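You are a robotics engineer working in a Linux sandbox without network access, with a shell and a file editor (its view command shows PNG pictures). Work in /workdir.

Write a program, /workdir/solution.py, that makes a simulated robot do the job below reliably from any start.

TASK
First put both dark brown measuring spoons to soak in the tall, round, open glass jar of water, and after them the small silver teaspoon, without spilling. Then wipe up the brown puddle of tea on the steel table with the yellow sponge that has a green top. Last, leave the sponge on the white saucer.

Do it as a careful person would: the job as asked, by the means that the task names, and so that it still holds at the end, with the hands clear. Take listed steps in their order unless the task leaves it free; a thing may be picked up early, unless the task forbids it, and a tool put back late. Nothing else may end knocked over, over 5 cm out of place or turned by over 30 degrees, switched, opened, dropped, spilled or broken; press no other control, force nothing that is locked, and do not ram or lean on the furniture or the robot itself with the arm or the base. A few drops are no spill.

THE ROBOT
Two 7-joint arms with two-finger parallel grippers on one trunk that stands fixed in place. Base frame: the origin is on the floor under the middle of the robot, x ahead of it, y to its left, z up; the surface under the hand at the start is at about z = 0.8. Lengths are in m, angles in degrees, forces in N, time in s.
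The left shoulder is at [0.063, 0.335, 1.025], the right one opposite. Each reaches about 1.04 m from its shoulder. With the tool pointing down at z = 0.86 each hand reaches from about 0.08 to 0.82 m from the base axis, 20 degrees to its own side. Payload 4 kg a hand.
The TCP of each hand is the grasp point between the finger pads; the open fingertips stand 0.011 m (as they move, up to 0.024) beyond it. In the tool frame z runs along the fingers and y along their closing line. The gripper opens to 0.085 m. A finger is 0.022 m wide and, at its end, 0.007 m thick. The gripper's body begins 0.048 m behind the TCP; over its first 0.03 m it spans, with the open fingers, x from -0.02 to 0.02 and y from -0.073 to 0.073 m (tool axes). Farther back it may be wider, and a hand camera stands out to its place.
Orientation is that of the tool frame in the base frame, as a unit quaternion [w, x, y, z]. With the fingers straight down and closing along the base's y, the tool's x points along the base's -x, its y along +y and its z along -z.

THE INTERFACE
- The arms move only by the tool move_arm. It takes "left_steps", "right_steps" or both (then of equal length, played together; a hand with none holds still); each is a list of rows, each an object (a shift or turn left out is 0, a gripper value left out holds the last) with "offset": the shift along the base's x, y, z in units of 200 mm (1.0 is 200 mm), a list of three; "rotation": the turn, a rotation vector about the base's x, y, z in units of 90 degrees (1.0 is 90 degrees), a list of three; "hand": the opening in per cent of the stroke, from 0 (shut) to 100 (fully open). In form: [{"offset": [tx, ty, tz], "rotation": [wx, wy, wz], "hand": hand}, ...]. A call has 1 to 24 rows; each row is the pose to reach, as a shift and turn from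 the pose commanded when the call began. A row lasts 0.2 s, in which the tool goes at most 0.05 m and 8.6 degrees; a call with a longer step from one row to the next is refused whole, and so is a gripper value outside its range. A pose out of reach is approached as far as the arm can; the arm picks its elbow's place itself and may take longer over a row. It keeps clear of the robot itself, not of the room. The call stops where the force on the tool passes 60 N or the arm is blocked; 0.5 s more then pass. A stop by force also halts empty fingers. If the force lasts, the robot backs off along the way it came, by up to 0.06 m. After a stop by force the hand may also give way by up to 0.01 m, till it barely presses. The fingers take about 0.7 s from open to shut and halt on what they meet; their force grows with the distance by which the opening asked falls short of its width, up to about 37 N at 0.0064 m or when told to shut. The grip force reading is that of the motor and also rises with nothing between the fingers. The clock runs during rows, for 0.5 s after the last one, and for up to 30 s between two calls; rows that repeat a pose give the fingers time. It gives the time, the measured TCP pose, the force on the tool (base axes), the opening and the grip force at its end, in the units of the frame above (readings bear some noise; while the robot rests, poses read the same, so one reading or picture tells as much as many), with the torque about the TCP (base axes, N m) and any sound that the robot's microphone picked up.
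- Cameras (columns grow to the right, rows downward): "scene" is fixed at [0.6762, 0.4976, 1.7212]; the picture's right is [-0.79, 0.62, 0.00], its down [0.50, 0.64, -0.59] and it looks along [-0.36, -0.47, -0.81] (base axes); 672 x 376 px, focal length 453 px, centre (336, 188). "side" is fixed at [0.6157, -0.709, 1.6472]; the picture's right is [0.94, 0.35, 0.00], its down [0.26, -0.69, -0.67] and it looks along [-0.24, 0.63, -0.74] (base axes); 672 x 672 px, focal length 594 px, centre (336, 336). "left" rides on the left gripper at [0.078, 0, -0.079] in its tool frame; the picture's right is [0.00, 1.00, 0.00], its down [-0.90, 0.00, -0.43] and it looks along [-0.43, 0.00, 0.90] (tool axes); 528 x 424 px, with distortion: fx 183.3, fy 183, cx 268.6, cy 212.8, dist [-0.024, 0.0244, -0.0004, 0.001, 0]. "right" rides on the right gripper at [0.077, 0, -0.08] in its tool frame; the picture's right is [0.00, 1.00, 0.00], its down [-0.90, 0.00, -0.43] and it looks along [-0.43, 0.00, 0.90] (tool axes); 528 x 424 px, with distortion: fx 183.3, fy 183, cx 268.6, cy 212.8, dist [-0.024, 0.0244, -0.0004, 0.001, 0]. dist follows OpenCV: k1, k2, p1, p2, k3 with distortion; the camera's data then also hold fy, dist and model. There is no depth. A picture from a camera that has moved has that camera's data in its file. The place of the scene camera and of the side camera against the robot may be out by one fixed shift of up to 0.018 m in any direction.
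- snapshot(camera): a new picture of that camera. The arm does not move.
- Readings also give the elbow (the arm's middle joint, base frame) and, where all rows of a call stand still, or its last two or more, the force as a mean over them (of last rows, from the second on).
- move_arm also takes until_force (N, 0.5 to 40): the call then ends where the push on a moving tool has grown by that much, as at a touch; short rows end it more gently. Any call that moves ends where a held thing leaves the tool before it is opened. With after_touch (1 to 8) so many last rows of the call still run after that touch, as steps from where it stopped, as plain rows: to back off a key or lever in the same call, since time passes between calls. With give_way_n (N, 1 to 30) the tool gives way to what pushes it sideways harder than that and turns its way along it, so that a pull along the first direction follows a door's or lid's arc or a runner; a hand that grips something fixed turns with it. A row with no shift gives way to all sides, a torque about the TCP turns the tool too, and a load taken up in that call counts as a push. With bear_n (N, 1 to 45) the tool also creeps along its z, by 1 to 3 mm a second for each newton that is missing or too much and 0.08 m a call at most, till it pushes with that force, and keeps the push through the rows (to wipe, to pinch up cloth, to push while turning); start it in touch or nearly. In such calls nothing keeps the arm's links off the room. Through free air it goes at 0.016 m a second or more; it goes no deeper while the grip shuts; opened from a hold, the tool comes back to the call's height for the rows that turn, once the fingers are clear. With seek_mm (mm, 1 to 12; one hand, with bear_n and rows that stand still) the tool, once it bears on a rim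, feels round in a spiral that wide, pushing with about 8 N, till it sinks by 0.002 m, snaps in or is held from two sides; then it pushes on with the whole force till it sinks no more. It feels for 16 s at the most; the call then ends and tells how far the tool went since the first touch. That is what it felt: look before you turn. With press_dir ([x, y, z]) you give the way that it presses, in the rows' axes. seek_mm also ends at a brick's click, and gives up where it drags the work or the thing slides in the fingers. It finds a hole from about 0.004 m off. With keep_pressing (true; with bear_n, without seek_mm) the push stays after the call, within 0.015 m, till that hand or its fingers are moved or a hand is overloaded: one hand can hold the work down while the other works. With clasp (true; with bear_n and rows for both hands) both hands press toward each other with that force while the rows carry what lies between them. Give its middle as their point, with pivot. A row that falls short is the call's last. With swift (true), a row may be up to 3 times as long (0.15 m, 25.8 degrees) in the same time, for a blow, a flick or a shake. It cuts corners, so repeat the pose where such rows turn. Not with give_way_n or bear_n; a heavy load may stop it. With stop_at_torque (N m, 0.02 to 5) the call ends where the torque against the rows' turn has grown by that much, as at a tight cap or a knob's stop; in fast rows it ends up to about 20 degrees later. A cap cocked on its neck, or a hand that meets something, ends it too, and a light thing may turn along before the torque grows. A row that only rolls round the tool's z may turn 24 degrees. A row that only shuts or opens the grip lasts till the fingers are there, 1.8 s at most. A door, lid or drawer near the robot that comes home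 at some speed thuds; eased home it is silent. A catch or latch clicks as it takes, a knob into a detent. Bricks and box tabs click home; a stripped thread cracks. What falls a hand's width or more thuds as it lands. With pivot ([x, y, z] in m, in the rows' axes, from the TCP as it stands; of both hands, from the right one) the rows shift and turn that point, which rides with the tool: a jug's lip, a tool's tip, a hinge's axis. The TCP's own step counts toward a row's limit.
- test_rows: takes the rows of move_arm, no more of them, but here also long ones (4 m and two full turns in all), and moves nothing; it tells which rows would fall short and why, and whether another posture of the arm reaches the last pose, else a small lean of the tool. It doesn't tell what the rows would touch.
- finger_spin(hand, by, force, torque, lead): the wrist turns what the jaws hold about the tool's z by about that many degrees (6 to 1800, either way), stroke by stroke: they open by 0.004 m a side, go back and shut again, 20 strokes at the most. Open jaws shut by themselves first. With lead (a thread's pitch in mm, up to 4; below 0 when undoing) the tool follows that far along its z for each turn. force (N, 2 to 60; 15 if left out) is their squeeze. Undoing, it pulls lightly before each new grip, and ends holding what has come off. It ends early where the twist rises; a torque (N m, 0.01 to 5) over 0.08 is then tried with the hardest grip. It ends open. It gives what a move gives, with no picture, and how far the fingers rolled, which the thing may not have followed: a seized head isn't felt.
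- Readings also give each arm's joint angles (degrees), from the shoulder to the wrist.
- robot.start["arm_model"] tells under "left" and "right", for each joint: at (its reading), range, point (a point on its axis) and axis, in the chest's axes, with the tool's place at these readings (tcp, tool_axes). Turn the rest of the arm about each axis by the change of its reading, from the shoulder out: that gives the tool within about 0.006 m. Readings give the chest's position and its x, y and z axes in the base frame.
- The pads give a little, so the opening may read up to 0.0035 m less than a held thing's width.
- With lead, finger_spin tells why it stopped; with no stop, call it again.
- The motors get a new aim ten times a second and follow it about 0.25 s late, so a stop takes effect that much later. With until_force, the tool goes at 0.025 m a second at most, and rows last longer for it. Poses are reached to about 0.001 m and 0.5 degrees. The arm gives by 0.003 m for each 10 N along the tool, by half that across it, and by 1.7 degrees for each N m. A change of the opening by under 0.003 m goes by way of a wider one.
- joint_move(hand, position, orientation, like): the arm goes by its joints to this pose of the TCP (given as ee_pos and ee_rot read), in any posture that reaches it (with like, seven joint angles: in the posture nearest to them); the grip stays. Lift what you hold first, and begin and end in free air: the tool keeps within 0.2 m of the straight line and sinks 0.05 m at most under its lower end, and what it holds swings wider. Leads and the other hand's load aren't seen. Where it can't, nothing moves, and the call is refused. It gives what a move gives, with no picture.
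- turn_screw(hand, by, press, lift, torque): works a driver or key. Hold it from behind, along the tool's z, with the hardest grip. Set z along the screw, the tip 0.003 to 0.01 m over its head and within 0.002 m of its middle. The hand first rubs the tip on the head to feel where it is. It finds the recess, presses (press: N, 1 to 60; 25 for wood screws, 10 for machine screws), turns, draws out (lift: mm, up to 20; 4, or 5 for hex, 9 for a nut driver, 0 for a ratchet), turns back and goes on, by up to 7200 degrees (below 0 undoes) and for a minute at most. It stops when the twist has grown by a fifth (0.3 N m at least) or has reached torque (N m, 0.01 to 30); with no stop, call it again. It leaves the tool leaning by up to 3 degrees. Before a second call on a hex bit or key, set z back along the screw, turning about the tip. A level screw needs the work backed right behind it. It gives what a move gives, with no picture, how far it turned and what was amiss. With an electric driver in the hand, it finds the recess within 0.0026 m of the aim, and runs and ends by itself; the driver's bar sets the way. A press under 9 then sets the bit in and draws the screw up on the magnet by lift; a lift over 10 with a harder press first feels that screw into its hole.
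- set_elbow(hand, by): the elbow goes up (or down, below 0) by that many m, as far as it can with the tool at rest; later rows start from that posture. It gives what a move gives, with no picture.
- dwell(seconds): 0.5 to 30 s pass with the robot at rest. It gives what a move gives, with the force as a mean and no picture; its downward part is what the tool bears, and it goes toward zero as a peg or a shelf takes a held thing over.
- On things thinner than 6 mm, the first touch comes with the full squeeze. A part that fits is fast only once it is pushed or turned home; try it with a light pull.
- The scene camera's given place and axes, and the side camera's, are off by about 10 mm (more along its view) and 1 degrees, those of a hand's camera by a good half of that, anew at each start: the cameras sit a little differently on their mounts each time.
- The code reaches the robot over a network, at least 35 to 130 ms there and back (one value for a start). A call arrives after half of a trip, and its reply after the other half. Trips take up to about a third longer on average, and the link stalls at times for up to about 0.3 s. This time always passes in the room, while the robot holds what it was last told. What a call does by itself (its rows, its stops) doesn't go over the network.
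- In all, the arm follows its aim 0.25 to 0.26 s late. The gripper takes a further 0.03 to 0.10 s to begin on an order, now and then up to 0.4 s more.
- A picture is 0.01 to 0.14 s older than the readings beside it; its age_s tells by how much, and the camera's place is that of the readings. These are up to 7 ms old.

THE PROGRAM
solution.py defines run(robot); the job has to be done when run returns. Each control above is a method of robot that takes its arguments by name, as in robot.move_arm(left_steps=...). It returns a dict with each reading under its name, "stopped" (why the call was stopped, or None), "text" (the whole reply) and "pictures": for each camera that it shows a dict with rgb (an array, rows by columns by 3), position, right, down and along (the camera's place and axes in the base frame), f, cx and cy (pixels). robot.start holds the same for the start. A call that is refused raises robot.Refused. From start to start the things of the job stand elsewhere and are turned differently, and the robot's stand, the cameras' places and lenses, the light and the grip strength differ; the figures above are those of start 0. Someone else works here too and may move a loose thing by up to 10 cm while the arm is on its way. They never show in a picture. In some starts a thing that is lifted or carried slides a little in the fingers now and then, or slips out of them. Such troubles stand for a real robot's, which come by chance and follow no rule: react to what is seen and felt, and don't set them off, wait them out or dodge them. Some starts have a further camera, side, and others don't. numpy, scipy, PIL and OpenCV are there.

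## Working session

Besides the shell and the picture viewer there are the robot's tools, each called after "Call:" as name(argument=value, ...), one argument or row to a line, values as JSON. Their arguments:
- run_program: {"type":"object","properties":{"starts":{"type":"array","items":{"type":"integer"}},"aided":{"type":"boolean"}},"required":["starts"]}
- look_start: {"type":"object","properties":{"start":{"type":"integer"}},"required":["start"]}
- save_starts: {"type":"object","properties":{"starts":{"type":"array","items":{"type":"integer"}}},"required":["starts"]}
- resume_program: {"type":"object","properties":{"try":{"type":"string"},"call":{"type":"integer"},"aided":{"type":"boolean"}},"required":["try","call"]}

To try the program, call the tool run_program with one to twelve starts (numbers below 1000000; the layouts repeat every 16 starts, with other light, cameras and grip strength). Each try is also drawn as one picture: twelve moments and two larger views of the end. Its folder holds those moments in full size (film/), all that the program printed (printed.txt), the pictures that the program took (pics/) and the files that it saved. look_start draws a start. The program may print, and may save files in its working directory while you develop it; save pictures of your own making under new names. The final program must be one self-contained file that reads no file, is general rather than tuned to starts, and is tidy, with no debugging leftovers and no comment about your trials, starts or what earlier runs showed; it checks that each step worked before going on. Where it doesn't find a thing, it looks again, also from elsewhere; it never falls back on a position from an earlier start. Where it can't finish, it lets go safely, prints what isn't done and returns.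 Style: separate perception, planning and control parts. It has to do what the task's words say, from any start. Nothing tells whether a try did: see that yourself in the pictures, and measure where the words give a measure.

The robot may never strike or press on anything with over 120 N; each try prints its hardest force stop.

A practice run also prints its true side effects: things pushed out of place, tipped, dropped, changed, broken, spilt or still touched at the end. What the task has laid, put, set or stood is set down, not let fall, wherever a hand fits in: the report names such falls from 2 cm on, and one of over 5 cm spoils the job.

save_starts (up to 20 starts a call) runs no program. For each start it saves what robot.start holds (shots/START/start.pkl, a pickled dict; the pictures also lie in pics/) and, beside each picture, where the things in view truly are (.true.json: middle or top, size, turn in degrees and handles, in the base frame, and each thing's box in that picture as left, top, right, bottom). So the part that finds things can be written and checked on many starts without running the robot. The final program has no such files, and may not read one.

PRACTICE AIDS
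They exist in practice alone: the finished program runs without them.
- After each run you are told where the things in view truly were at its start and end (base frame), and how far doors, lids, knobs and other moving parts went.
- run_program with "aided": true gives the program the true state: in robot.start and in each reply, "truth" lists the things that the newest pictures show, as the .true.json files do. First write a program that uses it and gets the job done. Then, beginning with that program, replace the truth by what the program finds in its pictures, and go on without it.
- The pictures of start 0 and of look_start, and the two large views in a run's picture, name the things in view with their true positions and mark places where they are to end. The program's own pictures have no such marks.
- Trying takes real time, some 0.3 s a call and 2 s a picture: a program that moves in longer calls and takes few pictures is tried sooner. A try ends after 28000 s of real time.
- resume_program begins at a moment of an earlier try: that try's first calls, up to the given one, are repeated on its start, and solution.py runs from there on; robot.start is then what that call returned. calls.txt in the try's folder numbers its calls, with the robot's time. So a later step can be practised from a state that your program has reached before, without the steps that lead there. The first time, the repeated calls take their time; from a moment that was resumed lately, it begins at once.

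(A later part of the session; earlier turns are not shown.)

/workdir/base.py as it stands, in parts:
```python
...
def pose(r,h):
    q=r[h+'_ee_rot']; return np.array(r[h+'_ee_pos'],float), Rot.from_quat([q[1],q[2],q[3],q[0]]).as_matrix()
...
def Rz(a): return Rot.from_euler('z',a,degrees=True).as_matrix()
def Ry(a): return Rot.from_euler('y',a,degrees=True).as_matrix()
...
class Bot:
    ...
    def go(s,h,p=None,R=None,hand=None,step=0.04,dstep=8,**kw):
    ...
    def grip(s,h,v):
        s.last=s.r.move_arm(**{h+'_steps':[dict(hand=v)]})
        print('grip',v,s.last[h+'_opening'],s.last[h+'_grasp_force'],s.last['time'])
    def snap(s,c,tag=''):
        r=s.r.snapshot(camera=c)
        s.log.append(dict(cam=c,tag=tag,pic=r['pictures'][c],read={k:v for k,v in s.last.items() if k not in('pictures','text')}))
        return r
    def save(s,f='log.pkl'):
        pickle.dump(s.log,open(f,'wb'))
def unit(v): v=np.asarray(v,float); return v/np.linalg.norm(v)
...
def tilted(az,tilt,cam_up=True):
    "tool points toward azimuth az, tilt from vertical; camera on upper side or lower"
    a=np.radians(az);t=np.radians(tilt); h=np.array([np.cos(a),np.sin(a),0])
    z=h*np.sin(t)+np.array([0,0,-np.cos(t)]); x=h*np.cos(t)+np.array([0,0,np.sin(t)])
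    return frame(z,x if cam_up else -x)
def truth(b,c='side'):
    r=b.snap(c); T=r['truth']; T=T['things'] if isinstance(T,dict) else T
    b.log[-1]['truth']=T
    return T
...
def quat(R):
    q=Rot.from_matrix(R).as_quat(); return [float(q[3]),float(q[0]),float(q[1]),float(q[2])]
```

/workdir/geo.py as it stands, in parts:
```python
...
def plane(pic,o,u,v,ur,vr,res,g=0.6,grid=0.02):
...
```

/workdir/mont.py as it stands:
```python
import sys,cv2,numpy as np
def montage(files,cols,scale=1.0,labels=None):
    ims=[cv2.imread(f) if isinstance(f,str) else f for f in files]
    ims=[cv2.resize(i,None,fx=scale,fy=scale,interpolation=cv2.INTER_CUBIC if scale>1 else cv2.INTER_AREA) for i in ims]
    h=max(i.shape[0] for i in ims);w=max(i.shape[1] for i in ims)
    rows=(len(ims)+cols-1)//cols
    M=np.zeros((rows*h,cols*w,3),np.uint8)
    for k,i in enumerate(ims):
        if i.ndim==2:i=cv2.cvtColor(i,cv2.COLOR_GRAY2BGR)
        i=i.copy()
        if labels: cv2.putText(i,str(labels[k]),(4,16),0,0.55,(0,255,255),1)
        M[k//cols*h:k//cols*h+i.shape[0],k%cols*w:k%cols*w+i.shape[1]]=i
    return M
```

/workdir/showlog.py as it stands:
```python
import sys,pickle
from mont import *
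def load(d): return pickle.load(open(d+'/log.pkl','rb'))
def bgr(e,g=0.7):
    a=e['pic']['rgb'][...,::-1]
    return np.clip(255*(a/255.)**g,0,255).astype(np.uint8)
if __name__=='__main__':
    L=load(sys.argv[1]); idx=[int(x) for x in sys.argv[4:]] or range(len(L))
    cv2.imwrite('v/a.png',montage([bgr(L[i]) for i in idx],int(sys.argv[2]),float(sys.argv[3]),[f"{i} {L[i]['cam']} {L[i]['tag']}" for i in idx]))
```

View /workdir/v/a.png

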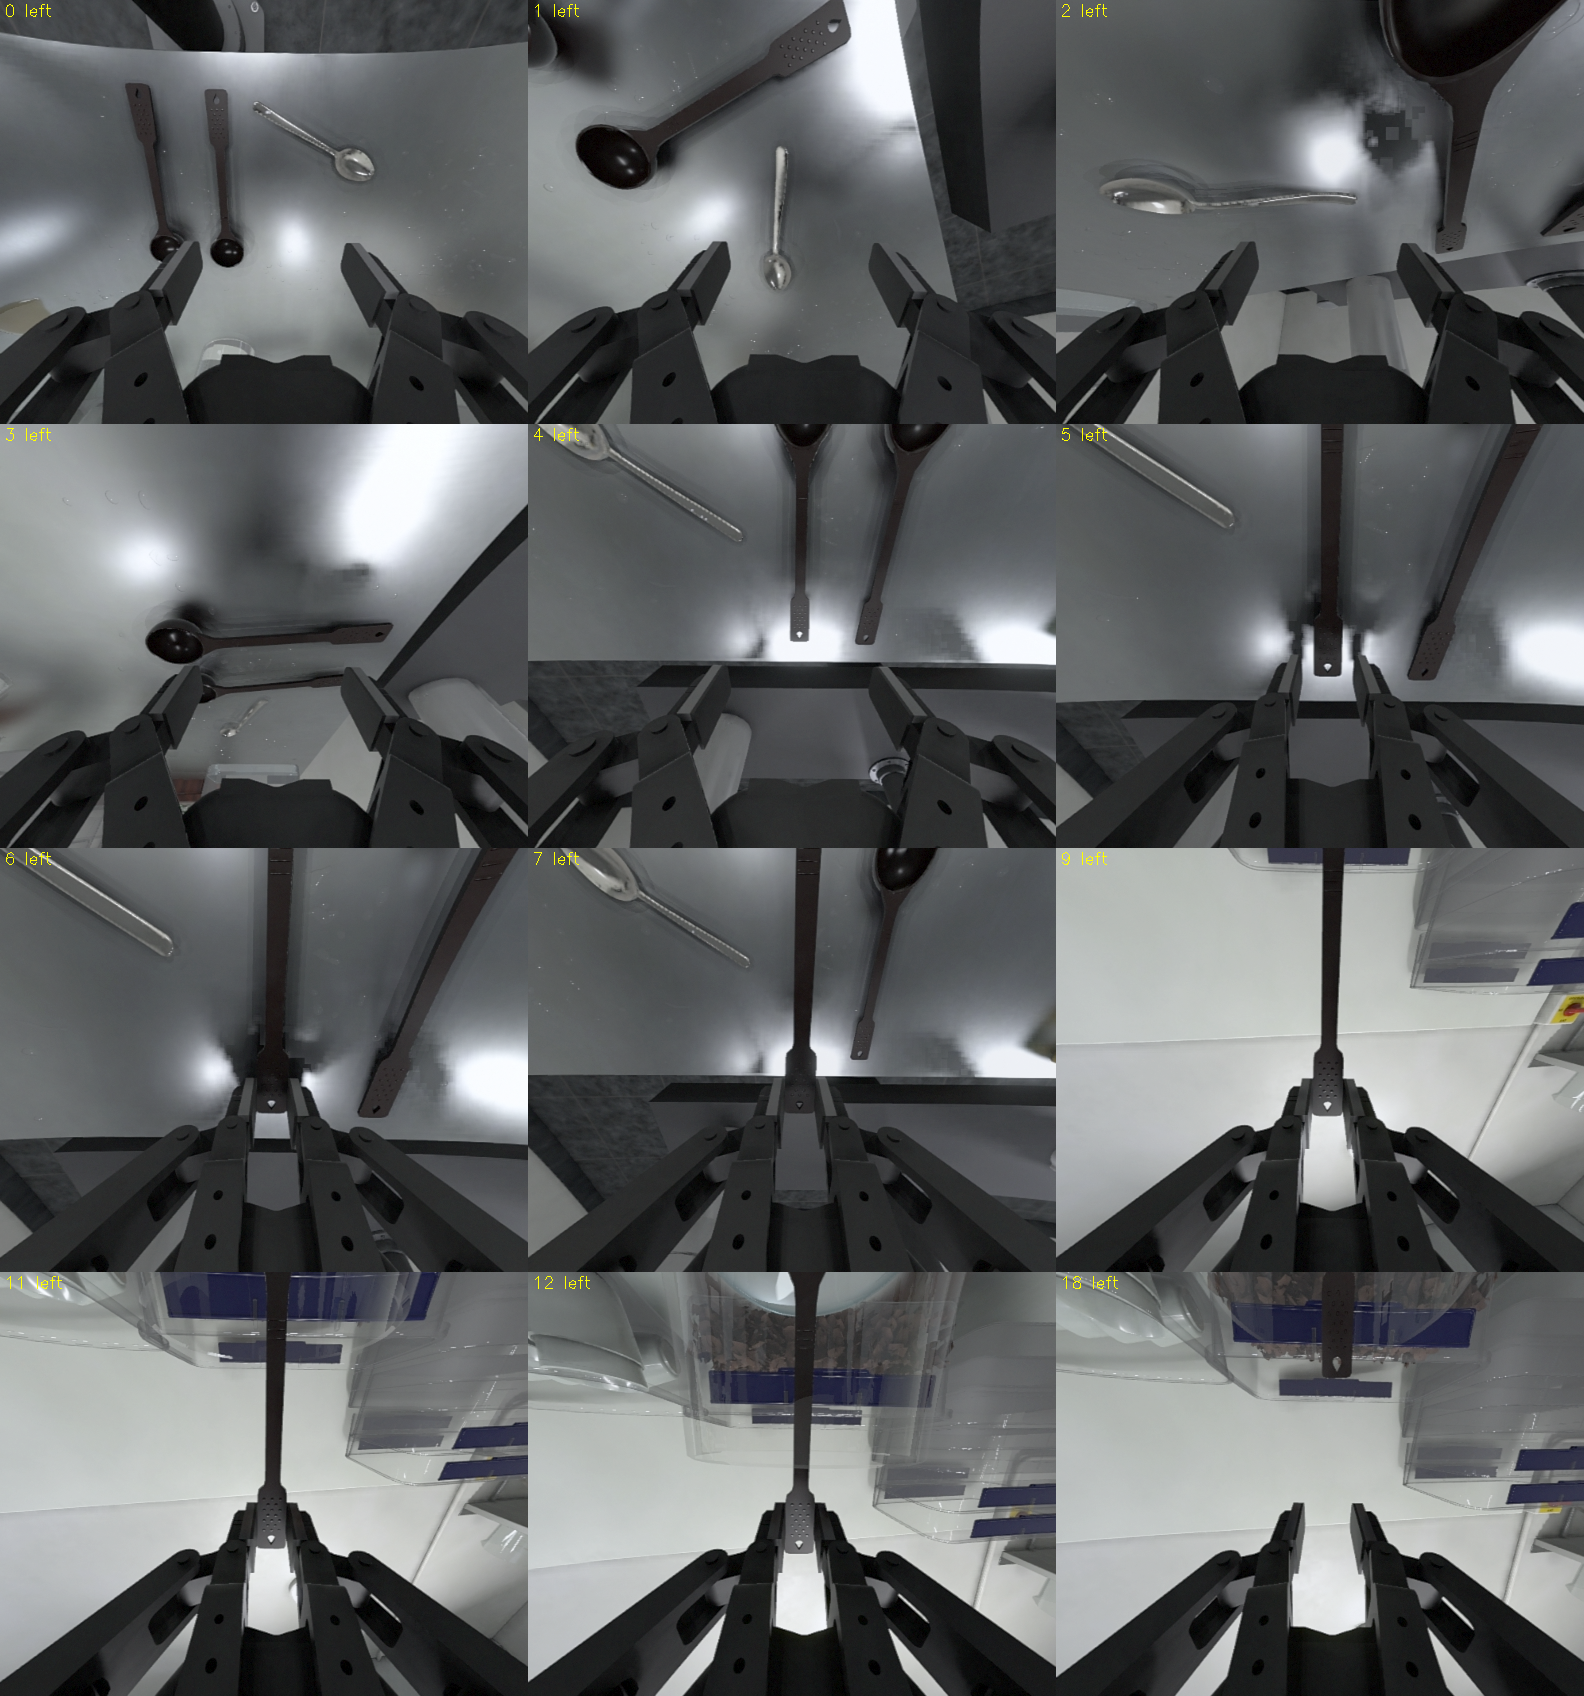

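View /workdir/runs/003_start0/film.png

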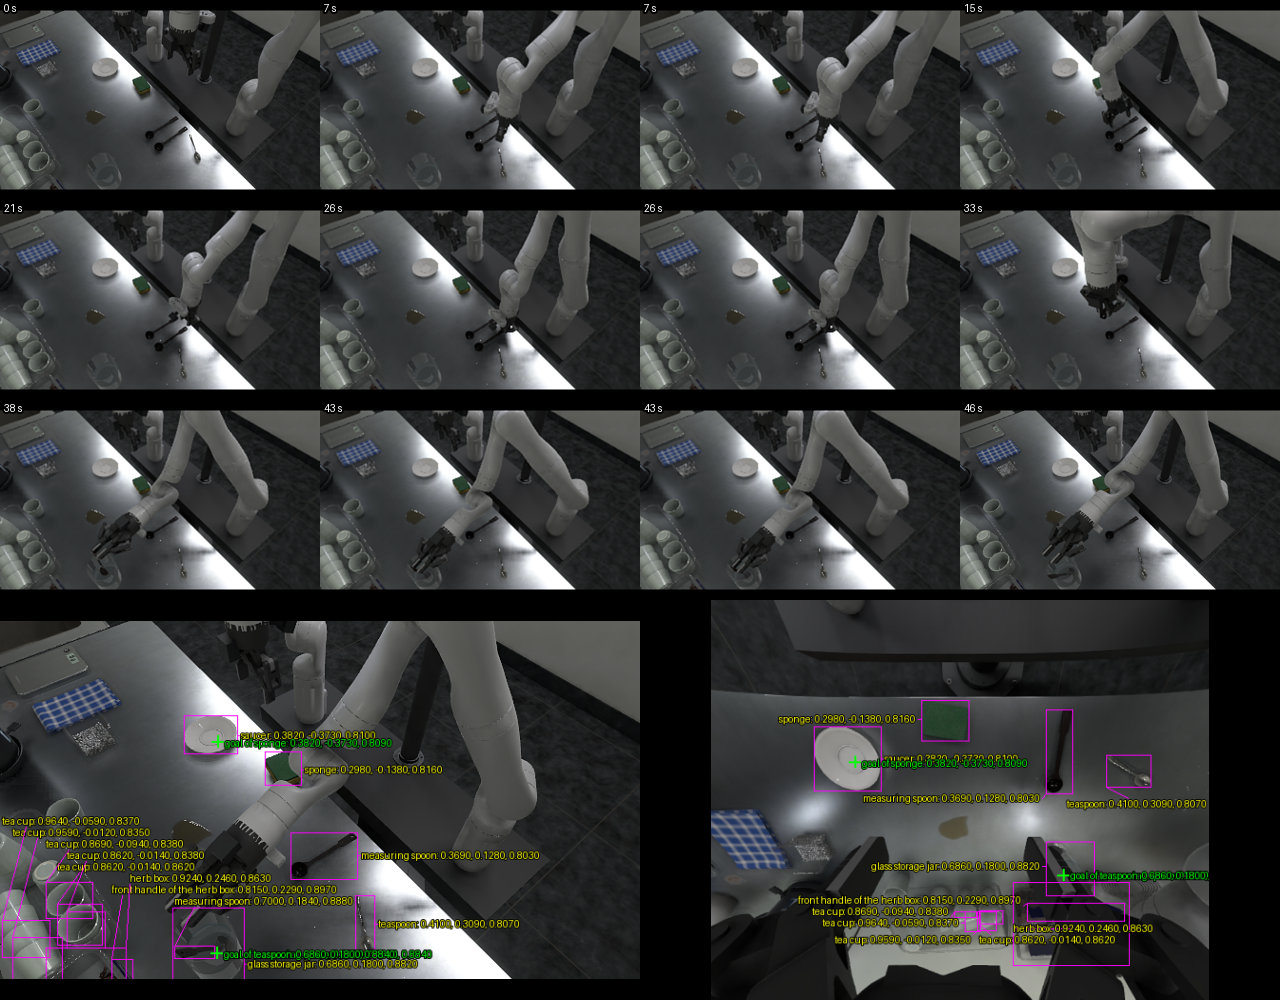

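```bash
cd /workdir; python3 -c "
from geo import *
from showlog import *
L=load('runs/003_start0')
ims=[]
a=np.radians(59);u=np.array([np.cos(a),np.sin(a),0]);w=np.array([-u[1],u[0],0])
o=np.array([0.41,0.309,0.8])
ims.append(plane(L[2]['pic'],o,u,np.array([0,0,-1.]),(-0.09,0.09),(-0.035,0.025),0.00025,grid=0.01))
ims.append(plane(L[4]['pic'],o+[0,0,0.006],u,-w,(-0.09,0.09),(-0.03,0.03),0.00025,grid=0.01))
o=np.array([0.372,0.199,0.8]);u=np.array([1.,0,0]);w=np.array([0,1.,0])
ims.append(plane(L[0]['pic'],o,unit([1,0,0.1]),-w,(-0.11,0.11),(-0.03,0.03),0.0003,grid=0.01) )
ims.append(plane(L[0]['pic'],o+[0,0,0.012],unit([1,0,0.1]),-w,(-0.11,0.11),(-0.03,0.03),0.0003,grid=0.01) )
o=np.array([0.369,0.128,0.8])
ims.append(plane(L[3]['pic'],o,u,np.array([0,0,-1.]),(-0.11,0.11),(-0.05,0.02),0.0003,grid=0.01))
for i in (13,15,19):
  ims.append(cv2.resize(bgr(L[i])[180:340,440:640],None,fx=2.4,fy=2.4,interpolation=cv2.INTER_CUBIC)[:,:])
cv2.imwrite('v/a.png',montage(ims,2))
print([(i,e['cam']) for i,e in enumerate(L)])
"
```

```text
[(0, 'left'), (1, 'left'), (2, 'left'), (3, 'left'), (4, 'left'), (5, 'left'), (6, 'left'), (7, 'left'), (8, 'side'), (9, 'left'), (10, 'side'), (11, 'left'), (12, 'left'), (13, 'side'), (14, 'left'), (15, 'side'), (16, 'left'), (17, 'side'), (18, 'left'), (19, 'side')]
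```

View /workdir/v/a.png

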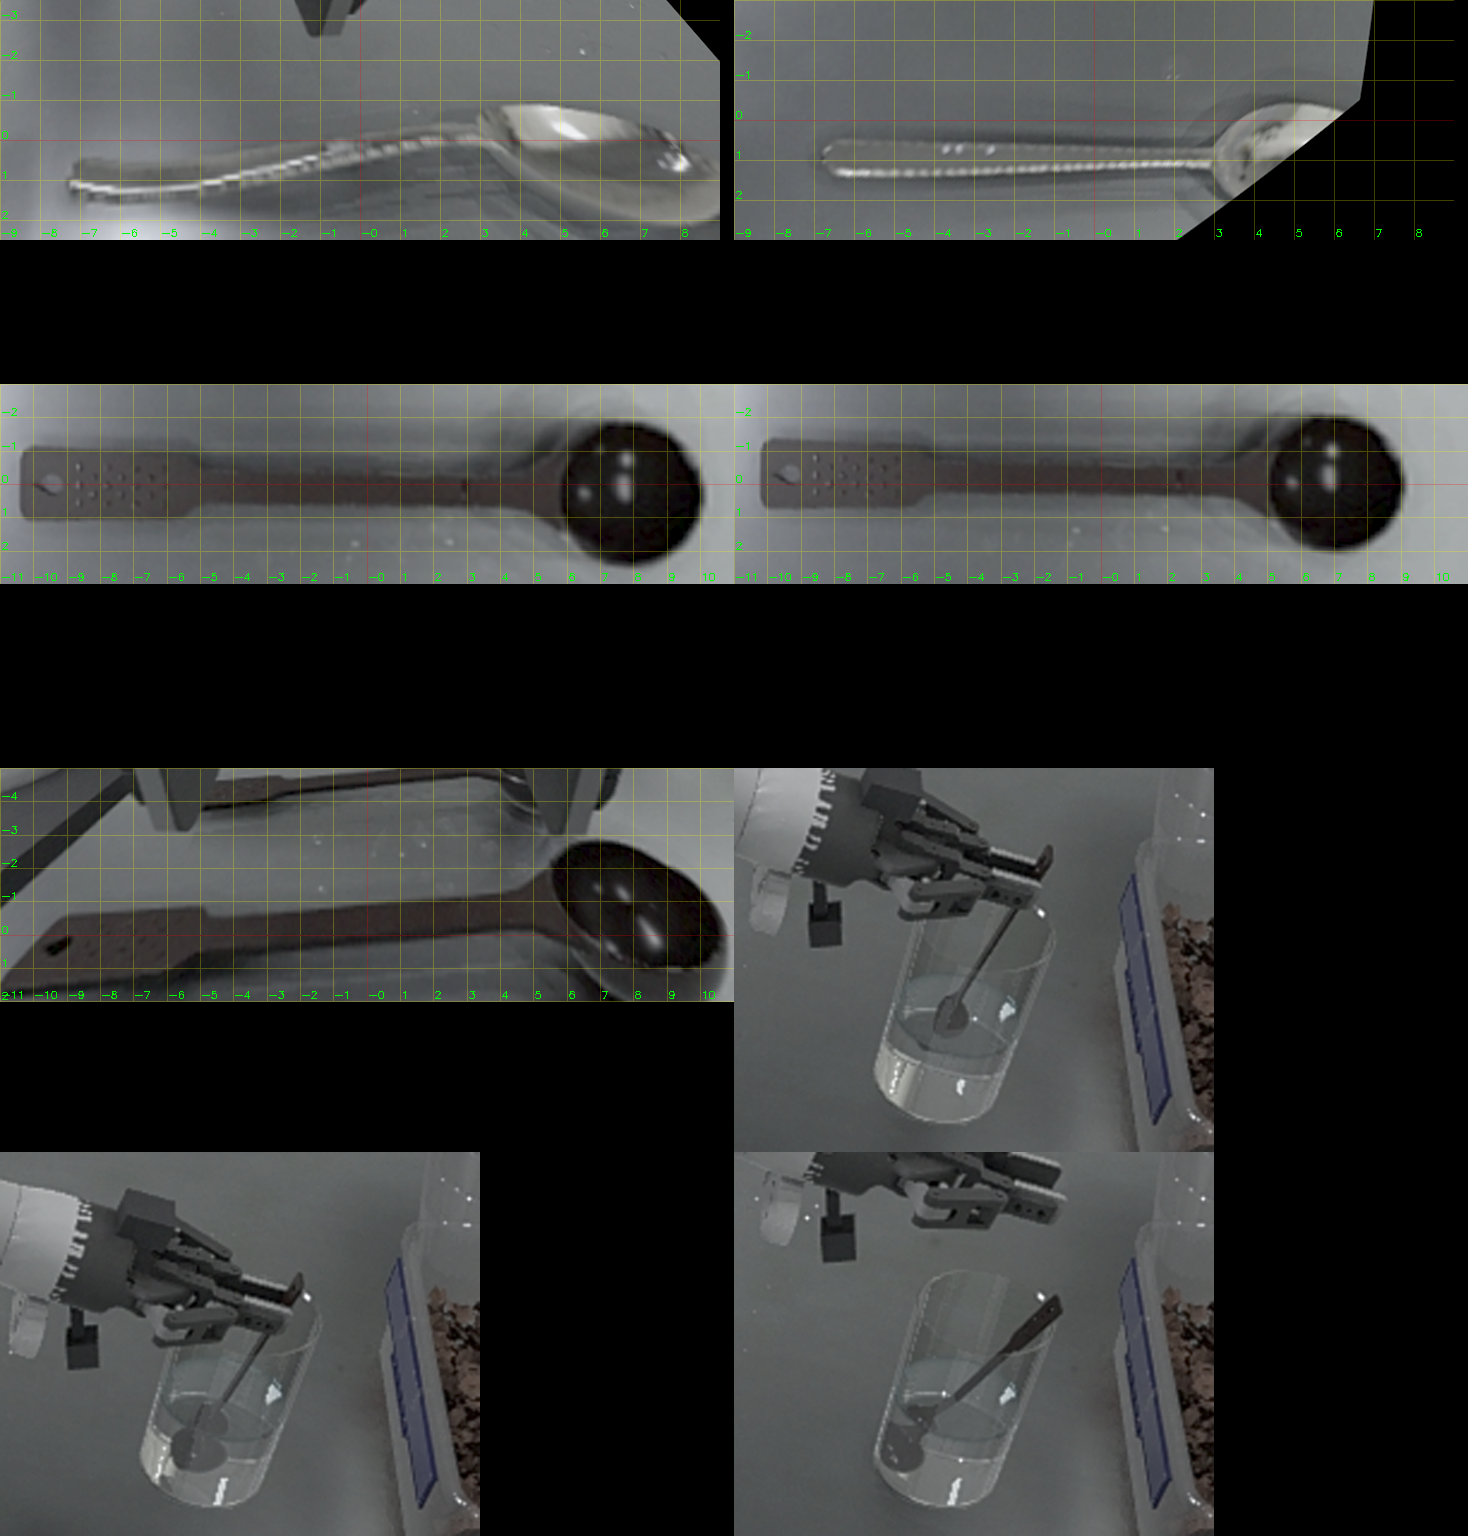

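```bash
cd /workdir; cat > kin.py <<'E'
import numpy as np,pickle
from base import *
def unroll(model,chest):
    ax=np.array(model['axis']);pt=np.array(model['point'])+chest;tcp=np.array(model['tcp'])+chest;R=np.array(model['tool_axes']).T
    at=np.array(model['at'])
    for i in range(7):
        M=Rot.from_rotvec(-np.radians(at[i])*unit(ax[i])).as_matrix();o=pt[i].copy()
        ax[i+1:]=ax[i+1:]@M.T;pt[i+1:]=(pt[i+1:]-o)@M.T+o;tcp=M@(tcp-o)+o;R=M@R
    return ax,pt,tcp,R
if __name__=='__main__':
    np.set_printoptions(precision=4,suppress=True)
    for s in (0,9):
      d=pickle.load(open(f'shots/{s}/start.pkl','rb'))
      for h in('left','right'):
        for x in unroll(d['arm_model'][h],np.array(d['chest position'])): print(x)
E
python3 kin.py
```

```text
[[ 0.      0.     -1.    ]
 [ 0.0001  0.9999  0.    ]
 [-0.      0.      1.    ]
 [ 0.0001  1.     -0.    ]
 [ 0.      0.      0.9999]
 [ 0.0001  1.     -0.    ]
 [-0.0001  0.      1.    ]]
[[0.0598 0.3299 0.8963]
 [0.0598 0.3352 1.0247]
 [0.0598 0.3417 1.235 ]
 [0.0598 0.3352 1.4455]
 [0.0598 0.3289 1.6538]
 [0.0598 0.3287 1.7599]
 [0.0597 0.3285 1.9274]]
[0.0597 0.3285 2.0694]
[[-1.     -0.0001 -0.0001]
 [ 0.0001 -1.      0.    ]
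 [-0.0001  0.      1.    ]]
[[ 0.      0.      1.    ]
 [ 0.0001  0.9999  0.    ]
 [-0.      0.0001 -1.    ]
 [ 0.      1.     -0.    ]
 [ 0.0001 -0.     -1.0001]
 [ 0.0001  1.     -0.0001]
 [ 0.0001 -0.0001 -1.    ]]
[[ 0.0598 -0.3301  0.8963]
 [ 0.0598 -0.3355  1.0247]
 [ 0.0598 -0.3418  1.235 ]
 [ 0.0598 -0.3355  1.4455]
 [ 0.0598 -0.3291  1.6539]
 [ 0.0599 -0.3289  1.7598]
 [ 0.0599 -0.3287  1.9272]]
[ 0.0599 -0.3286  2.0693]
[[-1.     -0.0001 -0.0001]
 [ 0.0001 -1.      0.0001]
 [-0.0001  0.0001  1.    ]]
[[ 0.      0.     -1.    ]
 [-0.      1.      0.    ]
 [-0.      0.      1.    ]
 [-0.      1.      0.    ]
 [ 0.     -0.      1.    ]
 [ 0.0001  1.      0.0001]
 [ 0.0001 -0.0001  1.    ]]
[[0.0602 0.3299 0.8963]
 [0.0602 0.3353 1.0247]
 [0.0602 0.3416 1.2351]
 [0.0602 0.3352 1.4455]
 [0.0602 0.3288 1.6539]
 [0.0602 0.3287 1.7598]
 [0.0602 0.3285 1.9273]]
[0.0603 0.3285 2.0693]
[[-1.     -0.0001  0.0001]
 [ 0.0001 -1.     -0.0001]
 [ 0.0001 -0.0001  1.    ]]
[[ 0.      0.      1.    ]
 [-0.      1.0001  0.    ]
 [ 0.0001 -0.     -1.    ]
 [-0.0001  1.      0.    ]
 [-0.0001  0.0001 -1.    ]
 [-0.0002  1.      0.    ]
 [-0.0001  0.     -1.    ]]
[[ 0.0602 -0.3301  0.8963]
 [ 0.0602 -0.3355  1.0247]
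 [ 0.0602 -0.3419  1.235 ]
 [ 0.0602 -0.3354  1.4455]
 [ 0.0602 -0.3291  1.6539]
 [ 0.0602 -0.3289  1.7599]
 [ 0.0603 -0.3287  1.9274]]
[ 0.0603 -0.3287  2.0694]
[[-1.      0.0003  0.0001]
 [-0.0003 -1.     -0.    ]
 [ 0.0001 -0.      1.    ]]
```

```bash
cd /workdir; cat >> base.py <<'E'
def ik(h,p,R,flip=False):
    s=-1 if h=='left' else 1
    S=np.array([0.06,-s*0.33,1.0247]);L1,L2,L3=0.4208,0.3143,0.3095
    W=np.asarray(p)-L3*R[:,2]-S; d=np.linalg.norm(W)
    if not 0.11<d<L1+L2: return None
    az=np.degrees(np.arctan2(W[1],W[0]))
    q4=180-np.degrees(np.arccos((L1*L1+L2*L2-d*d)/(2*L1*L2)))
    q2=np.degrees(np.arccos(W[2]/d)-np.arccos((L1*L1+d*d-L2*L2)/(2*L1*d)))
    a,b,c=Rot.from_matrix((Rz(az)@Ry(q2+q4)).T@R@Rz(180)).as_euler('ZYZ',degrees=True)
    if flip: a,b,c=a+180,-b,c+180
    w=lambda x:(x+180)%360-180
    return np.array([s*az,q2,0,q4,w(-s*a),b,w(-s*c)])
def jm(b,h,p,R,flip=False):
    q=ik(h,p,R,flip); t=b.last['time']
    b.last=b.r.joint_move(hand=h,position=[float(x) for x in p],orientation=quat(R),like=[float(x) for x in q])
    p1,R1=pose(b.last,h)
    print('jm',np.round(q),b.last[h+'_joint angles'],np.round(p1-p,4),round(np.degrees(Rot.from_matrix(R1@R.T).magnitude()),2),round(b.last['time']-t,1),b.last['stopped'])
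def thing(T,name): return [t for t in T if name in t['name']]
E
cat base.py > solution.py; cat >> solution.py <<'E'
def inhand(b):
    t=thing(truth(b),'teaspoon')
    p,R=pose(b.last,'left')
    for x in t: print('   inhand',np.round(R.T@(np.array(x['centre'])-p),4),x['yaw'],x['tilt'],b.last['left_opening'])
def run(robot):
    b=Bot(robot)
    for th,s0 in ((45,0.015),(55,0.015),(45,0.03),(30,0.02)):
        for k in range(2):
            t=thing(truth(b),'teaspoon')[0]; print(t)
            a=np.radians(t['yaw']);u=np.array([np.cos(a),np.sin(a),0])
            g=np.array([*t['centre'][:2],0.8])+u*(s0-0.07)
            R=tilted(t['yaw'],th)
            p=g-R@np.array([-0.011,0,0.0238])
            if k==0 and th==45 and s0==0.015: jm(b,'left',p+[0,0,0.15],R)
            b.go('left',p+[0,0,0.03],R,hand=30)
            if k==0: b.last=robot.dwell(seconds=2)
        b.snap('left')
        b.go('left',p+[0,0,0.006],R)
        b.go('left',p+[0,0,-0.006],R,step=0.001,until_force=2.5)
        p1,_=pose(b.last,'left')
        b.go('left',p1+[0,0,0.001],R)
        b.grip('left',0); b.snap('left'); inhand(b)
        b.go('left',p1+[0,0,0.05],R); inhand(b); b.snap('left')
        b.go('left',p1+[0,0,0.2],tilted(t['yaw'],-10)); inhand(b); b.snap('left')
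        b.last=robot.dwell(seconds=5); inhand(b)
        b.go('left',p1+[0,0,0.05],R); inhand(b)
        b.go('left',p1+[0,0,0.002],R)
        b.grip('left',30)
        b.go('left',p1+[0,0,0.05],R)
    b.save()
E
```

```text
(no output)
```

Call:
run_program(
  starts=[7],
  aided=true,
)

```text
start 7: the program ran to its end; ended at 123 s after 102 calls; force stops 0; side effects: none; picture: runs/004_start7/film.png
truly, at the start (base frame, m): measuring spoon middle [0.473, 0.149, 0.803], turned 0.0 degrees; glass storage jar middle [0.805, 0.2, 0.882], turned 140.0 degrees; measuring spoon middle [0.47, 0.078, 0.803], turned 0.0 degrees; teaspoon middle [0.458, 0.314, 0.807], turned 134.0 degrees; sponge middle [0.432, -0.153, 0.816]; saucer middle [0.521, -0.435, 0.81], turned -1.0 degrees
truly, at the end (base frame, m): measuring spoon middle [0.473, 0.149, 0.803], turned 0.0 degrees; glass storage jar middle [0.805, 0.2, 0.882], turned 140.0 degrees; measuring spoon middle [0.47, 0.078, 0.803], turned 0.0 degrees; teaspoon middle [0.464, 0.24, 0.807], turned 121.0 degrees; sponge middle [0.432, -0.153, 0.816]; saucer middle [0.521, -0.435, 0.81], turned -1.0 degrees; front handle of the herb box middle [0.915, 0.179, 0.897], turned to 0.0 degrees (shut 0.0, open 95.0); soaking tub middle [0.507, 0.655, 0.847], turned -89.0 degrees
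truly, parts that move: front handle of the herb box turns from 0 (shut) to 95 (open) degrees: 0 at the start, 0 to 0 on the way, 0 at the end
.7] [-0.1, 0.3, 0.0] 0.0085 86.3
   inhand [ 0.0217 -0.0001  0.0481] 132.0 57 0.0085
   inhand [ 0.0218 -0.0003  0.0481] 132.0 57 0.0085
left err [ 0.0011 -0.0006  0.0006] 0.35 [34.7, 64.1, 28.8, 51.3, -2.6, 107.5, -145.6] [-0.7, 0.5, -0.7] 0.0085 94.4
   inhand [ 0.0215 -0.001   0.0487] 133.0 13 0.0085
left err [0.0006 0.0003 0.    ] 0.22 [34.8, 68.0, 28.4, 52.5, -3.9, 103.1, -147.1] [0.4, -0.6, -0.5] 0.0085 95.6
grip 30 0.0263 0.0 96.6
left err [-0.0006 -0.0004 -0.0001] 0.07 [35.2, 64.1, 29.2, 51.9, -2.7, 107.3, -145.8] [0.0, 0.0, 0.4] 0.0263 97.6
{'name': 'teaspoon', 'centre': [0.476, 0.248, 0.807], 'size': [0.14, 0.029, 0.014], 'yaw': 133.0, 'tilt': 13, 'foot_top_z': [0.797, 0.818], 'handles': [[0.489, 0.234, 0.807]]}
left err [-0.0006  0.0005 -0.0011] 0.34 [35.8, 54.0, 27.9, 69.1, -6.3, 86.6, -144.3] [-0.3, 0.1, 0.0] 0.0263 98.8
{'name': 'teaspoon', 'centre': [0.476, 0.248, 0.807], 'size': [0.14, 0.029, 0.014], 'yaw': 133.0, 'tilt': 13, 'foot_top_z': [0.797, 0.818], 'handles': [[0.489, 0.234, 0.807]]}
left err [-0.0006 -0.0003 -0.0003] 0.44 [36.1, 54.2, 28.2, 68.7, -6.3, 87.1, -145.0] [-1.0, -0.6, -0.1] 0.0263 102.3
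left err [0.0005 0.     0.0002] 0.28 [35.1, 55.7, 26.2, 69.6, -5.9, 84.2, -145.4] [0.1, 0.9, 0.7] 0.0263 103.3
STOP stopped in row 10 (left hand): the force on the tool changed by as much as was asked; the commanded pose now lies on the row's line, as far along as the tool got
left err [0.0003 0.0001 0.0061] 0.23 [35.1, 56.2, 26.2, 69.9, -6.1, 83.4, -145.4] [0.4, 0.2, 1.0] 0.0263 105.8
left err [ 0.0002  0.     -0.0002] 0.38 [35.0, 56.2, 26.3, 69.7, -6.3, 83.7, -145.7] [-0.5, -0.4, 0.6] 0.0263 106.6
grip 0 0.0 30.1 108.1
   inhand [ 0.0366 -0.0083  0.0436] 128.0 13 0.0
left err [-0.0004  0.0008 -0.0007] 0.46 [35.2, 52.4, 27.2, 67.9, -5.3, 89.1, -144.9] [0.0, -0.6, 0.0] 0.0 109.4
   inhand [ 0.0117 -0.0084  0.0857] 128.0 13 0.0
left err [0.0001 0.0002 0.0004] 0.56 [30.4, 17.7, 26.0, 91.3, -15.0, 65.8, -133.5] [-0.2, -0.6, 1.0] 0.0 111.5
   inhand [ 0.0897 -0.0108  0.2074] 128.0 13 0.0
   inhand [ 0.0896 -0.0107  0.2074] 128.0 13 0.0
left err [-0.0003 -0.0011 -0.0005] 0.16 [35.6, 52.4, 27.5, 67.8, -5.4, 89.0, -144.8] [0.2, -0.5, 0.2] 0.0 119.1
   inhand [ 0.0128 -0.0079  0.0866] 128.0 13 0.0
left err [-0.0001  0.0008 -0.0006] 0.16 [35.3, 56.2, 26.9, 69.8, -6.6, 83.8, -145.1] [-0.4, -1.0, -1.7] 0.0 120.4
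grip 30 0.0259 0.1 121.6
left err [-0.0005 -0.0003  0.0007] 0.26 [35.7, 52.4, 27.8, 67.7, -5.6, 89.3, -144.5] [-0.6, 0.1, 0.0] 0.0259 122.6
```

```bash
cd /workdir; cut -c1-200 runs/004_start7/printed.txt | head -90; python3 -c "
from showlog import *
L=load('runs/004_start7'); print([i for i,e in enumerate(L) if e['cam']=='left'])"; python3 showlog.py runs/004_start7 4 0.8 $(python3 -c "
from showlog import *
L=load('runs/004_start7'); print(*[i for i,e in enumerate(L) if e['cam']=='left'])")
```

```text
{'name': 'teaspoon', 'centre': [0.458, 0.314, 0.807], 'size': [0.14, 0.029, 0.014], 'yaw': 134.0, 'tilt': 0, 'foot_top_z': [0.8, 0.814], 'handles': [[0.472, 0.3, 0.807]]}
jm [  20.   52.    0.   54.   20.  114. -153.] [20.7, 52.2, 1.4, 54.4, 19.0, 113.9, -151.7] [ 0.     -0.0002 -0.0001] 0.39 16.2 None
left err [ 0.0004 -0.     -0.001 ] 0.46 [20.8, 60.1, 1.3, 61.0, 17.7, 100.2, -157.5] [0.5, -0.6, -0.3] 0.0253 17.4
{'name': 'teaspoon', 'centre': [0.458, 0.314, 0.807], 'size': [0.14, 0.029, 0.014], 'yaw': 134.0, 'tilt': 0, 'foot_top_z': [0.8, 0.814], 'handles': [[0.472, 0.3, 0.807]]}
left err [ 0.0005 -0.0001  0.0003] 0.35 [20.7, 60.2, 1.2, 60.6, 17.6, 100.7, -157.1] [0.1, 0.2, -0.3] 0.0253 21.0
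left err [-0.0001 -0.0001 -0.0004] 0.27 [20.7, 62.1, 1.4, 61.2, 17.1, 98.2, -157.5] [0.1, 0.1, 0.4] 0.0253 21.9
STOP stopped in row 9 (left hand): the force on the tool changed by as much as was asked; the commanded pose now lies on the row's line, as far along as the tool got
left err [-0.0005  0.0006  0.0061] 0.25 [20.7, 62.2, 1.6, 61.9, 17.0, 97.1, -157.8] [0.9, 0.5, 0.7] 0.0253 24.4
left err [-0.0002  0.0002 -0.0001] 0.53 [20.8, 62.0, 1.5, 62.2, 17.2, 96.9, -157.6] [0.6, 0.0, -0.6] 0.0253 25.3
grip 0 0.0 27.9 26.5
   inhand [0.0311 0.0007 0.0592] 135.0 1 0.0
STOP stopped in row 2 (left hand): the held thing left the tool; the commanded pose is now the measured one
left err [ 0.0001 -0.0004 -0.0285] 0.2 [21.1, 60.4, 2.3, 61.6, 16.7, 99.0, -156.8] [0.3, 0.8, 1.0] 0.0 27.8
   inhand [0.0175 0.0015 0.0727] 135.0 5 0.0
left err [-0.0006  0.0006 -0.0019] 0.44 [-2.3, 15.3, -7.1, 94.0, -5.0, 63.6, -136.2] [0.2, -0.5, 0.5] 0.0 30.2
   inhand [0.098  0.0009 0.2022] 135.0 5 0.0
   inhand [0.0978 0.001  0.2018] 135.0 5 0.0
left err [-0.0006 -0.0006  0.0006] 0.78 [20.8, 57.9, 1.3, 61.1, 17.6, 101.8, -157.1] [0.1, -0.2, -0.7] 0.0 38.3
   inhand [-0.0352 -0.0245  0.0609] 134.0 11 0.0
left err [ 0.0001  0.0013 -0.0011] 0.59 [20.7, 62.5, 1.8, 61.5, 17.0, 97.7, -157.1] [0.4, 0.7, 0.2] 0.0 39.6
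grip 30 0.026 0.0 40.8
left err [ 0.0002 -0.0003 -0.0002] 0.33 [20.4, 58.2, 0.8, 60.7, 17.9, 102.1, -156.3] [-0.7, 0.5, 0.0] 0.026 41.8
{'name': 'teaspoon', 'centre': [0.476, 0.248, 0.807], 'size': [0.14, 0.029, 0.014], 'yaw': 134.0, 'tilt': 13, 'foot_top_z': [0.797, 0.818], 'handles': [[0.489, 0.234, 0.807]]}
left err [-0.0048  0.0144  0.0051] 2.09 [31.1, 72.6, 21.9, 38.8, 4.1, 117.7, -148.7] [-0.2, -0.2, 0.2] 0.026 43.6
{'name': 'teaspoon', 'centre': [0.476, 0.248, 0.807], 'size': [0.14, 0.029, 0.014], 'yaw': 134.0, 'tilt': 13, 'foot_top_z': [0.797, 0.818], 'handles': [[0.489, 0.234, 0.807]]}
left err [-0.0045  0.0143  0.0046] 2.08 [32.3, 73.2, 26.8, 38.7, 0.6, 117.8, -146.7] [-1.0, -0.7, 0.7] 0.026 47.1
left err [-0.0034  0.0116  0.0247] 2.48 [31.5, 73.0, 22.2, 38.6, 3.8, 117.1, -148.8] [0.1, -0.9, -0.2] 0.026 48.2
left err [0.001  0.0026 0.0128] 2.67 [33.5, 77.0, 29.7, 35.4, -2.7, 117.4, -147.0] [-0.2, 0.2, -1.1] 0.026 55.4
left err [ 0.     -0.0002 -0.0008] 2.67 [33.6, 76.9, 29.7, 35.4, -2.7, 117.4, -147.0] [-1.2, 0.9, -0.6] 0.026 56.2
grip 0 0.0002 30.0 57.5
   inhand [ 0.0228 -0.0037  0.0671] 134.0 13 0.0002
left err [-0.0008  0.0008 -0.0467] 2.67 [32.8, 76.2, 26.5, 35.8, -0.1, 117.3, -148.1] [0.1, 0.7, -0.7] 0.0002 58.6
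   inhand [ 0.0195 -0.0039  0.0679] 134.0 13 0.0002
left err [-0.0001 -0.0001  0.0003] 0.15 [28.8, 19.1, 23.7, 88.4, -15.0, 66.7, -135.7] [-0.1, 0.1, -0.6] 0.0002 61.1
   inhand [ 0.1048 -0.003   0.2077] 134.0 13 0.0002
   inhand [ 0.1043 -0.0029  0.2078] 134.0 13 0.0002
left err [ 0.0004 -0.0002  0.0158] 7.4 [32.7, 67.8, 26.9, 39.8, -0.6, 117.3, -146.3] [0.1, 0.7, -0.4] 0.0002 69.5
   inhand [-0.0197 -0.0025  0.1093] 134.0 13 0.0002
left err [ 0.0003 -0.0015  0.0542] 6.45 [33.7, 69.5, 29.9, 39.1, -2.6, 117.5, -145.2] [-0.1, -1.6, -0.2] 0.0002 70.5
grip 30 0.0257 0.0 71.7
left err [ 0.0005 -0.0004  0.0058] 6.49 [33.2, 69.3, 28.4, 39.2, -1.6, 117.3, -145.9] [-0.5, -0.7, 0.9] 0.0257 72.6
{'name': 'teaspoon', 'centre': [0.476, 0.248, 0.807], 'size': [0.14, 0.029, 0.014], 'yaw': 134.0, 'tilt': 13, 'foot_top_z': [0.797, 0.818], 'handles': [[0.489, 0.234, 0.807]]}
left err [-0.0005 -0.0011 -0.0001] 0.29 [34.8, 65.7, 28.0, 52.0, -2.7, 105.7, -146.7] [-0.8, -0.4, -0.1] 0.0257 73.6
{'name': 'teaspoon', 'centre': [0.476, 0.248, 0.807], 'size': [0.14, 0.029, 0.014], 'yaw': 134.0, 'tilt': 13, 'foot_top_z': [0.797, 0.818], 'handles': [[0.489, 0.234, 0.807]]}
left err [-0.0005 -0.0001 -0.0004] 0.21 [34.7, 65.7, 28.0, 52.2, -2.6, 105.5, -146.6] [-0.6, 0.4, 0.7] 0.0257 77.1
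left err [0.0009 0.0013 0.0008] 0.32 [34.7, 67.2, 27.9, 53.1, -3.3, 102.8, -147.2] [-0.3, -0.1, 0.1] 0.0257 78.1
STOP stopped in row 10 (left hand): the force on the tool changed by as much as was asked; the commanded pose now lies on the row's line, as far along as the tool got
left err [ 0.     -0.      0.0063] 0.32 [34.8, 67.7, 27.8, 53.2, -3.5, 102.3, -147.5] [0.4, -0.9, 1.0] 0.0257 80.7
left err [ 0.      0.     -0.0004] 0.29 [34.6, 68.0, 27.8, 52.5, -3.5, 103.1, -147.3] [0.4, -0.4, -0.8] 0.0257 81.6
grip 0 0.0085 38.0 82.8
   inhand [ 0.0219 -0.0008  0.0486] 133.0 12 0.0085
left err [ 0.0002  0.0004 -0.0002] 0.43 [34.6, 64.2, 28.7, 51.5, -2.6, 107.5, -146.1] [0.0, -0.4, -1.2] 0.0085 84.1
   inhand [ 0.0219 -0.0008  0.0483] 134.0 13 0.0085
left err [-0.0012 -0.0003  0.0002] 0.41 [31.1, 17.1, 27.1, 92.4, -15.4, 65.0, -133.7] [-0.1, 0.3, 0.0] 0.0085 86.3
   inhand [ 0.0217 -0.0001  0.0481] 132.0 57 0.0085
   inhand [ 0.0218 -0.0003  0.0481] 132.0 57 0.0085
left err [ 0.0011 -0.0006  0.0006] 0.35 [34.7, 64.1, 28.8, 51.3, -2.6, 107.5, -145.6] [-0.7, 0.5, -0.7] 0.0085 94.4
   inhand [ 0.0215 -0.001   0.0487] 133.0 13 0.0085
left err [0.0006 0.0003 0.    ] 0.22 [34.8, 68.0, 28.4, 52.5, -3.9, 103.1, -147.1] [0.4, -0.6, -0.5] 0.0085 95.6
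grip 30 0.0263 0.0 96.6
left err [-0.0006 -0.0004 -0.0001] 0.07 [35.2, 64.1, 29.2, 51.9, -2.7, 107.3, -145.8] [0.0, 0.0, 0.4] 0.0263 97.6
{'name': 'teaspoon', 'centre': [0.476, 0.248, 0.807], 'size': [0.14, 0.029, 0.014], 'yaw': 133.0, 'tilt': 13, 'foot_top_z': [0.797, 0.818], 'handles': [[0.489, 0.234, 0.807]]}
left err [-0.0006  0.0005 -0.0011] 0.34 [35.8, 54.0, 27.9, 69.1, -6.3, 86.6, -144.3] [-0.3, 0.1, 0.0] 0.0263 98.8
{'name': 'teaspoon', 'centre': [0.476, 0.248, 0.807], 'size': [0.14, 0.029, 0.014], 'yaw': 133.0, 'tilt': 13, 'foot_top_z': [0.797, 0.818], 'handles': [[0.489, 0.234, 0.807]]}
left err [-0.0006 -0.0003 -0.0003] 0.44 [36.1, 54.2, 28.2, 68.7, -6.3, 87.1, -145.0] [-1.0, -0.6, -0.1] 0.0263 102.3
left err [0.0005 0.     0.0002] 0.28 [35.1, 55.7, 26.2, 69.6, -5.9, 84.2, -145.4] [0.1, 0.9, 0.7] 0.0263 103.3
STOP stopped in row 10 (left hand): the force on the tool changed by as much as was asked; the commanded pose now lies on the row's line, as far along as the tool got
left err [0.0003 0.0001 0.0061] 0.23 [35.1, 56.2, 26.2, 69.9, -6.1, 83.4, -145.4] [0.4, 0.2, 1.0] 0.0263 105.8
left err [ 0.0002  0.     -0.0002] 0.38 [35.0, 56.2, 26.3, 69.7, -6.3, 83.7, -145.7] [-0.5, -0.4, 0.6] 0.0263 106.6
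grip 0 0.0 30.1 108.1
   inhand [ 0.0366 -0.0083  0.0436] 128.0 13 0.0
left err [-0.0004  0.0008 -0.0007] 0.46 [35.2, 52.4, 27.2, 67.9, -5.3, 89.1, -144.9] [0.0, -0.6, 0.0] 0.0 109.4
   inhand [ 0.0117 -0.0084  0.0857] 128.0 13 0.0
left err [0.0001 0.0002 0.0004] 0.56 [30.4, 17.7, 26.0, 91.3, -15.0, 65.8, -133.5] [-0.2, -0.6, 1.0] 0.0 111.5
   inhand [ 0.0897 -0.0108  0.2074] 128.0 13 0.0
   inhand [ 0.0896 -0.0107  0.2074] 128.0 13 0.0
left err [-0.0003 -0.0011 -0.0005] 0.16 [35.6, 52.4, 27.5, 67.8, -5.4, 89.0, -144.8] [0.2, -0.5, 0.2] 0.0 119.1
   inhand [ 0.0128 -0.0079  0.0866] 128.0 13 0.0
left err [-0.0001  0.0008 -0.0006] 0.16 [35.3, 56.2, 26.9, 69.8, -6.6, 83.8, -145.1] [-0.4, -1.0, -1.7] 0.0 120.4
grip 30 0.0259 0.1 121.6
left err [-0.0005 -0.0003  0.0007] 0.26 [35.7, 52.4, 27.8, 67.7, -5.6, 89.3, -144.5] [-0.6, 0.1, 0.0] 0.0259 122.6
[2, 3, 6, 8, 13, 14, 17, 19, 24, 25, 28, 30, 35, 36, 39, 41]
```

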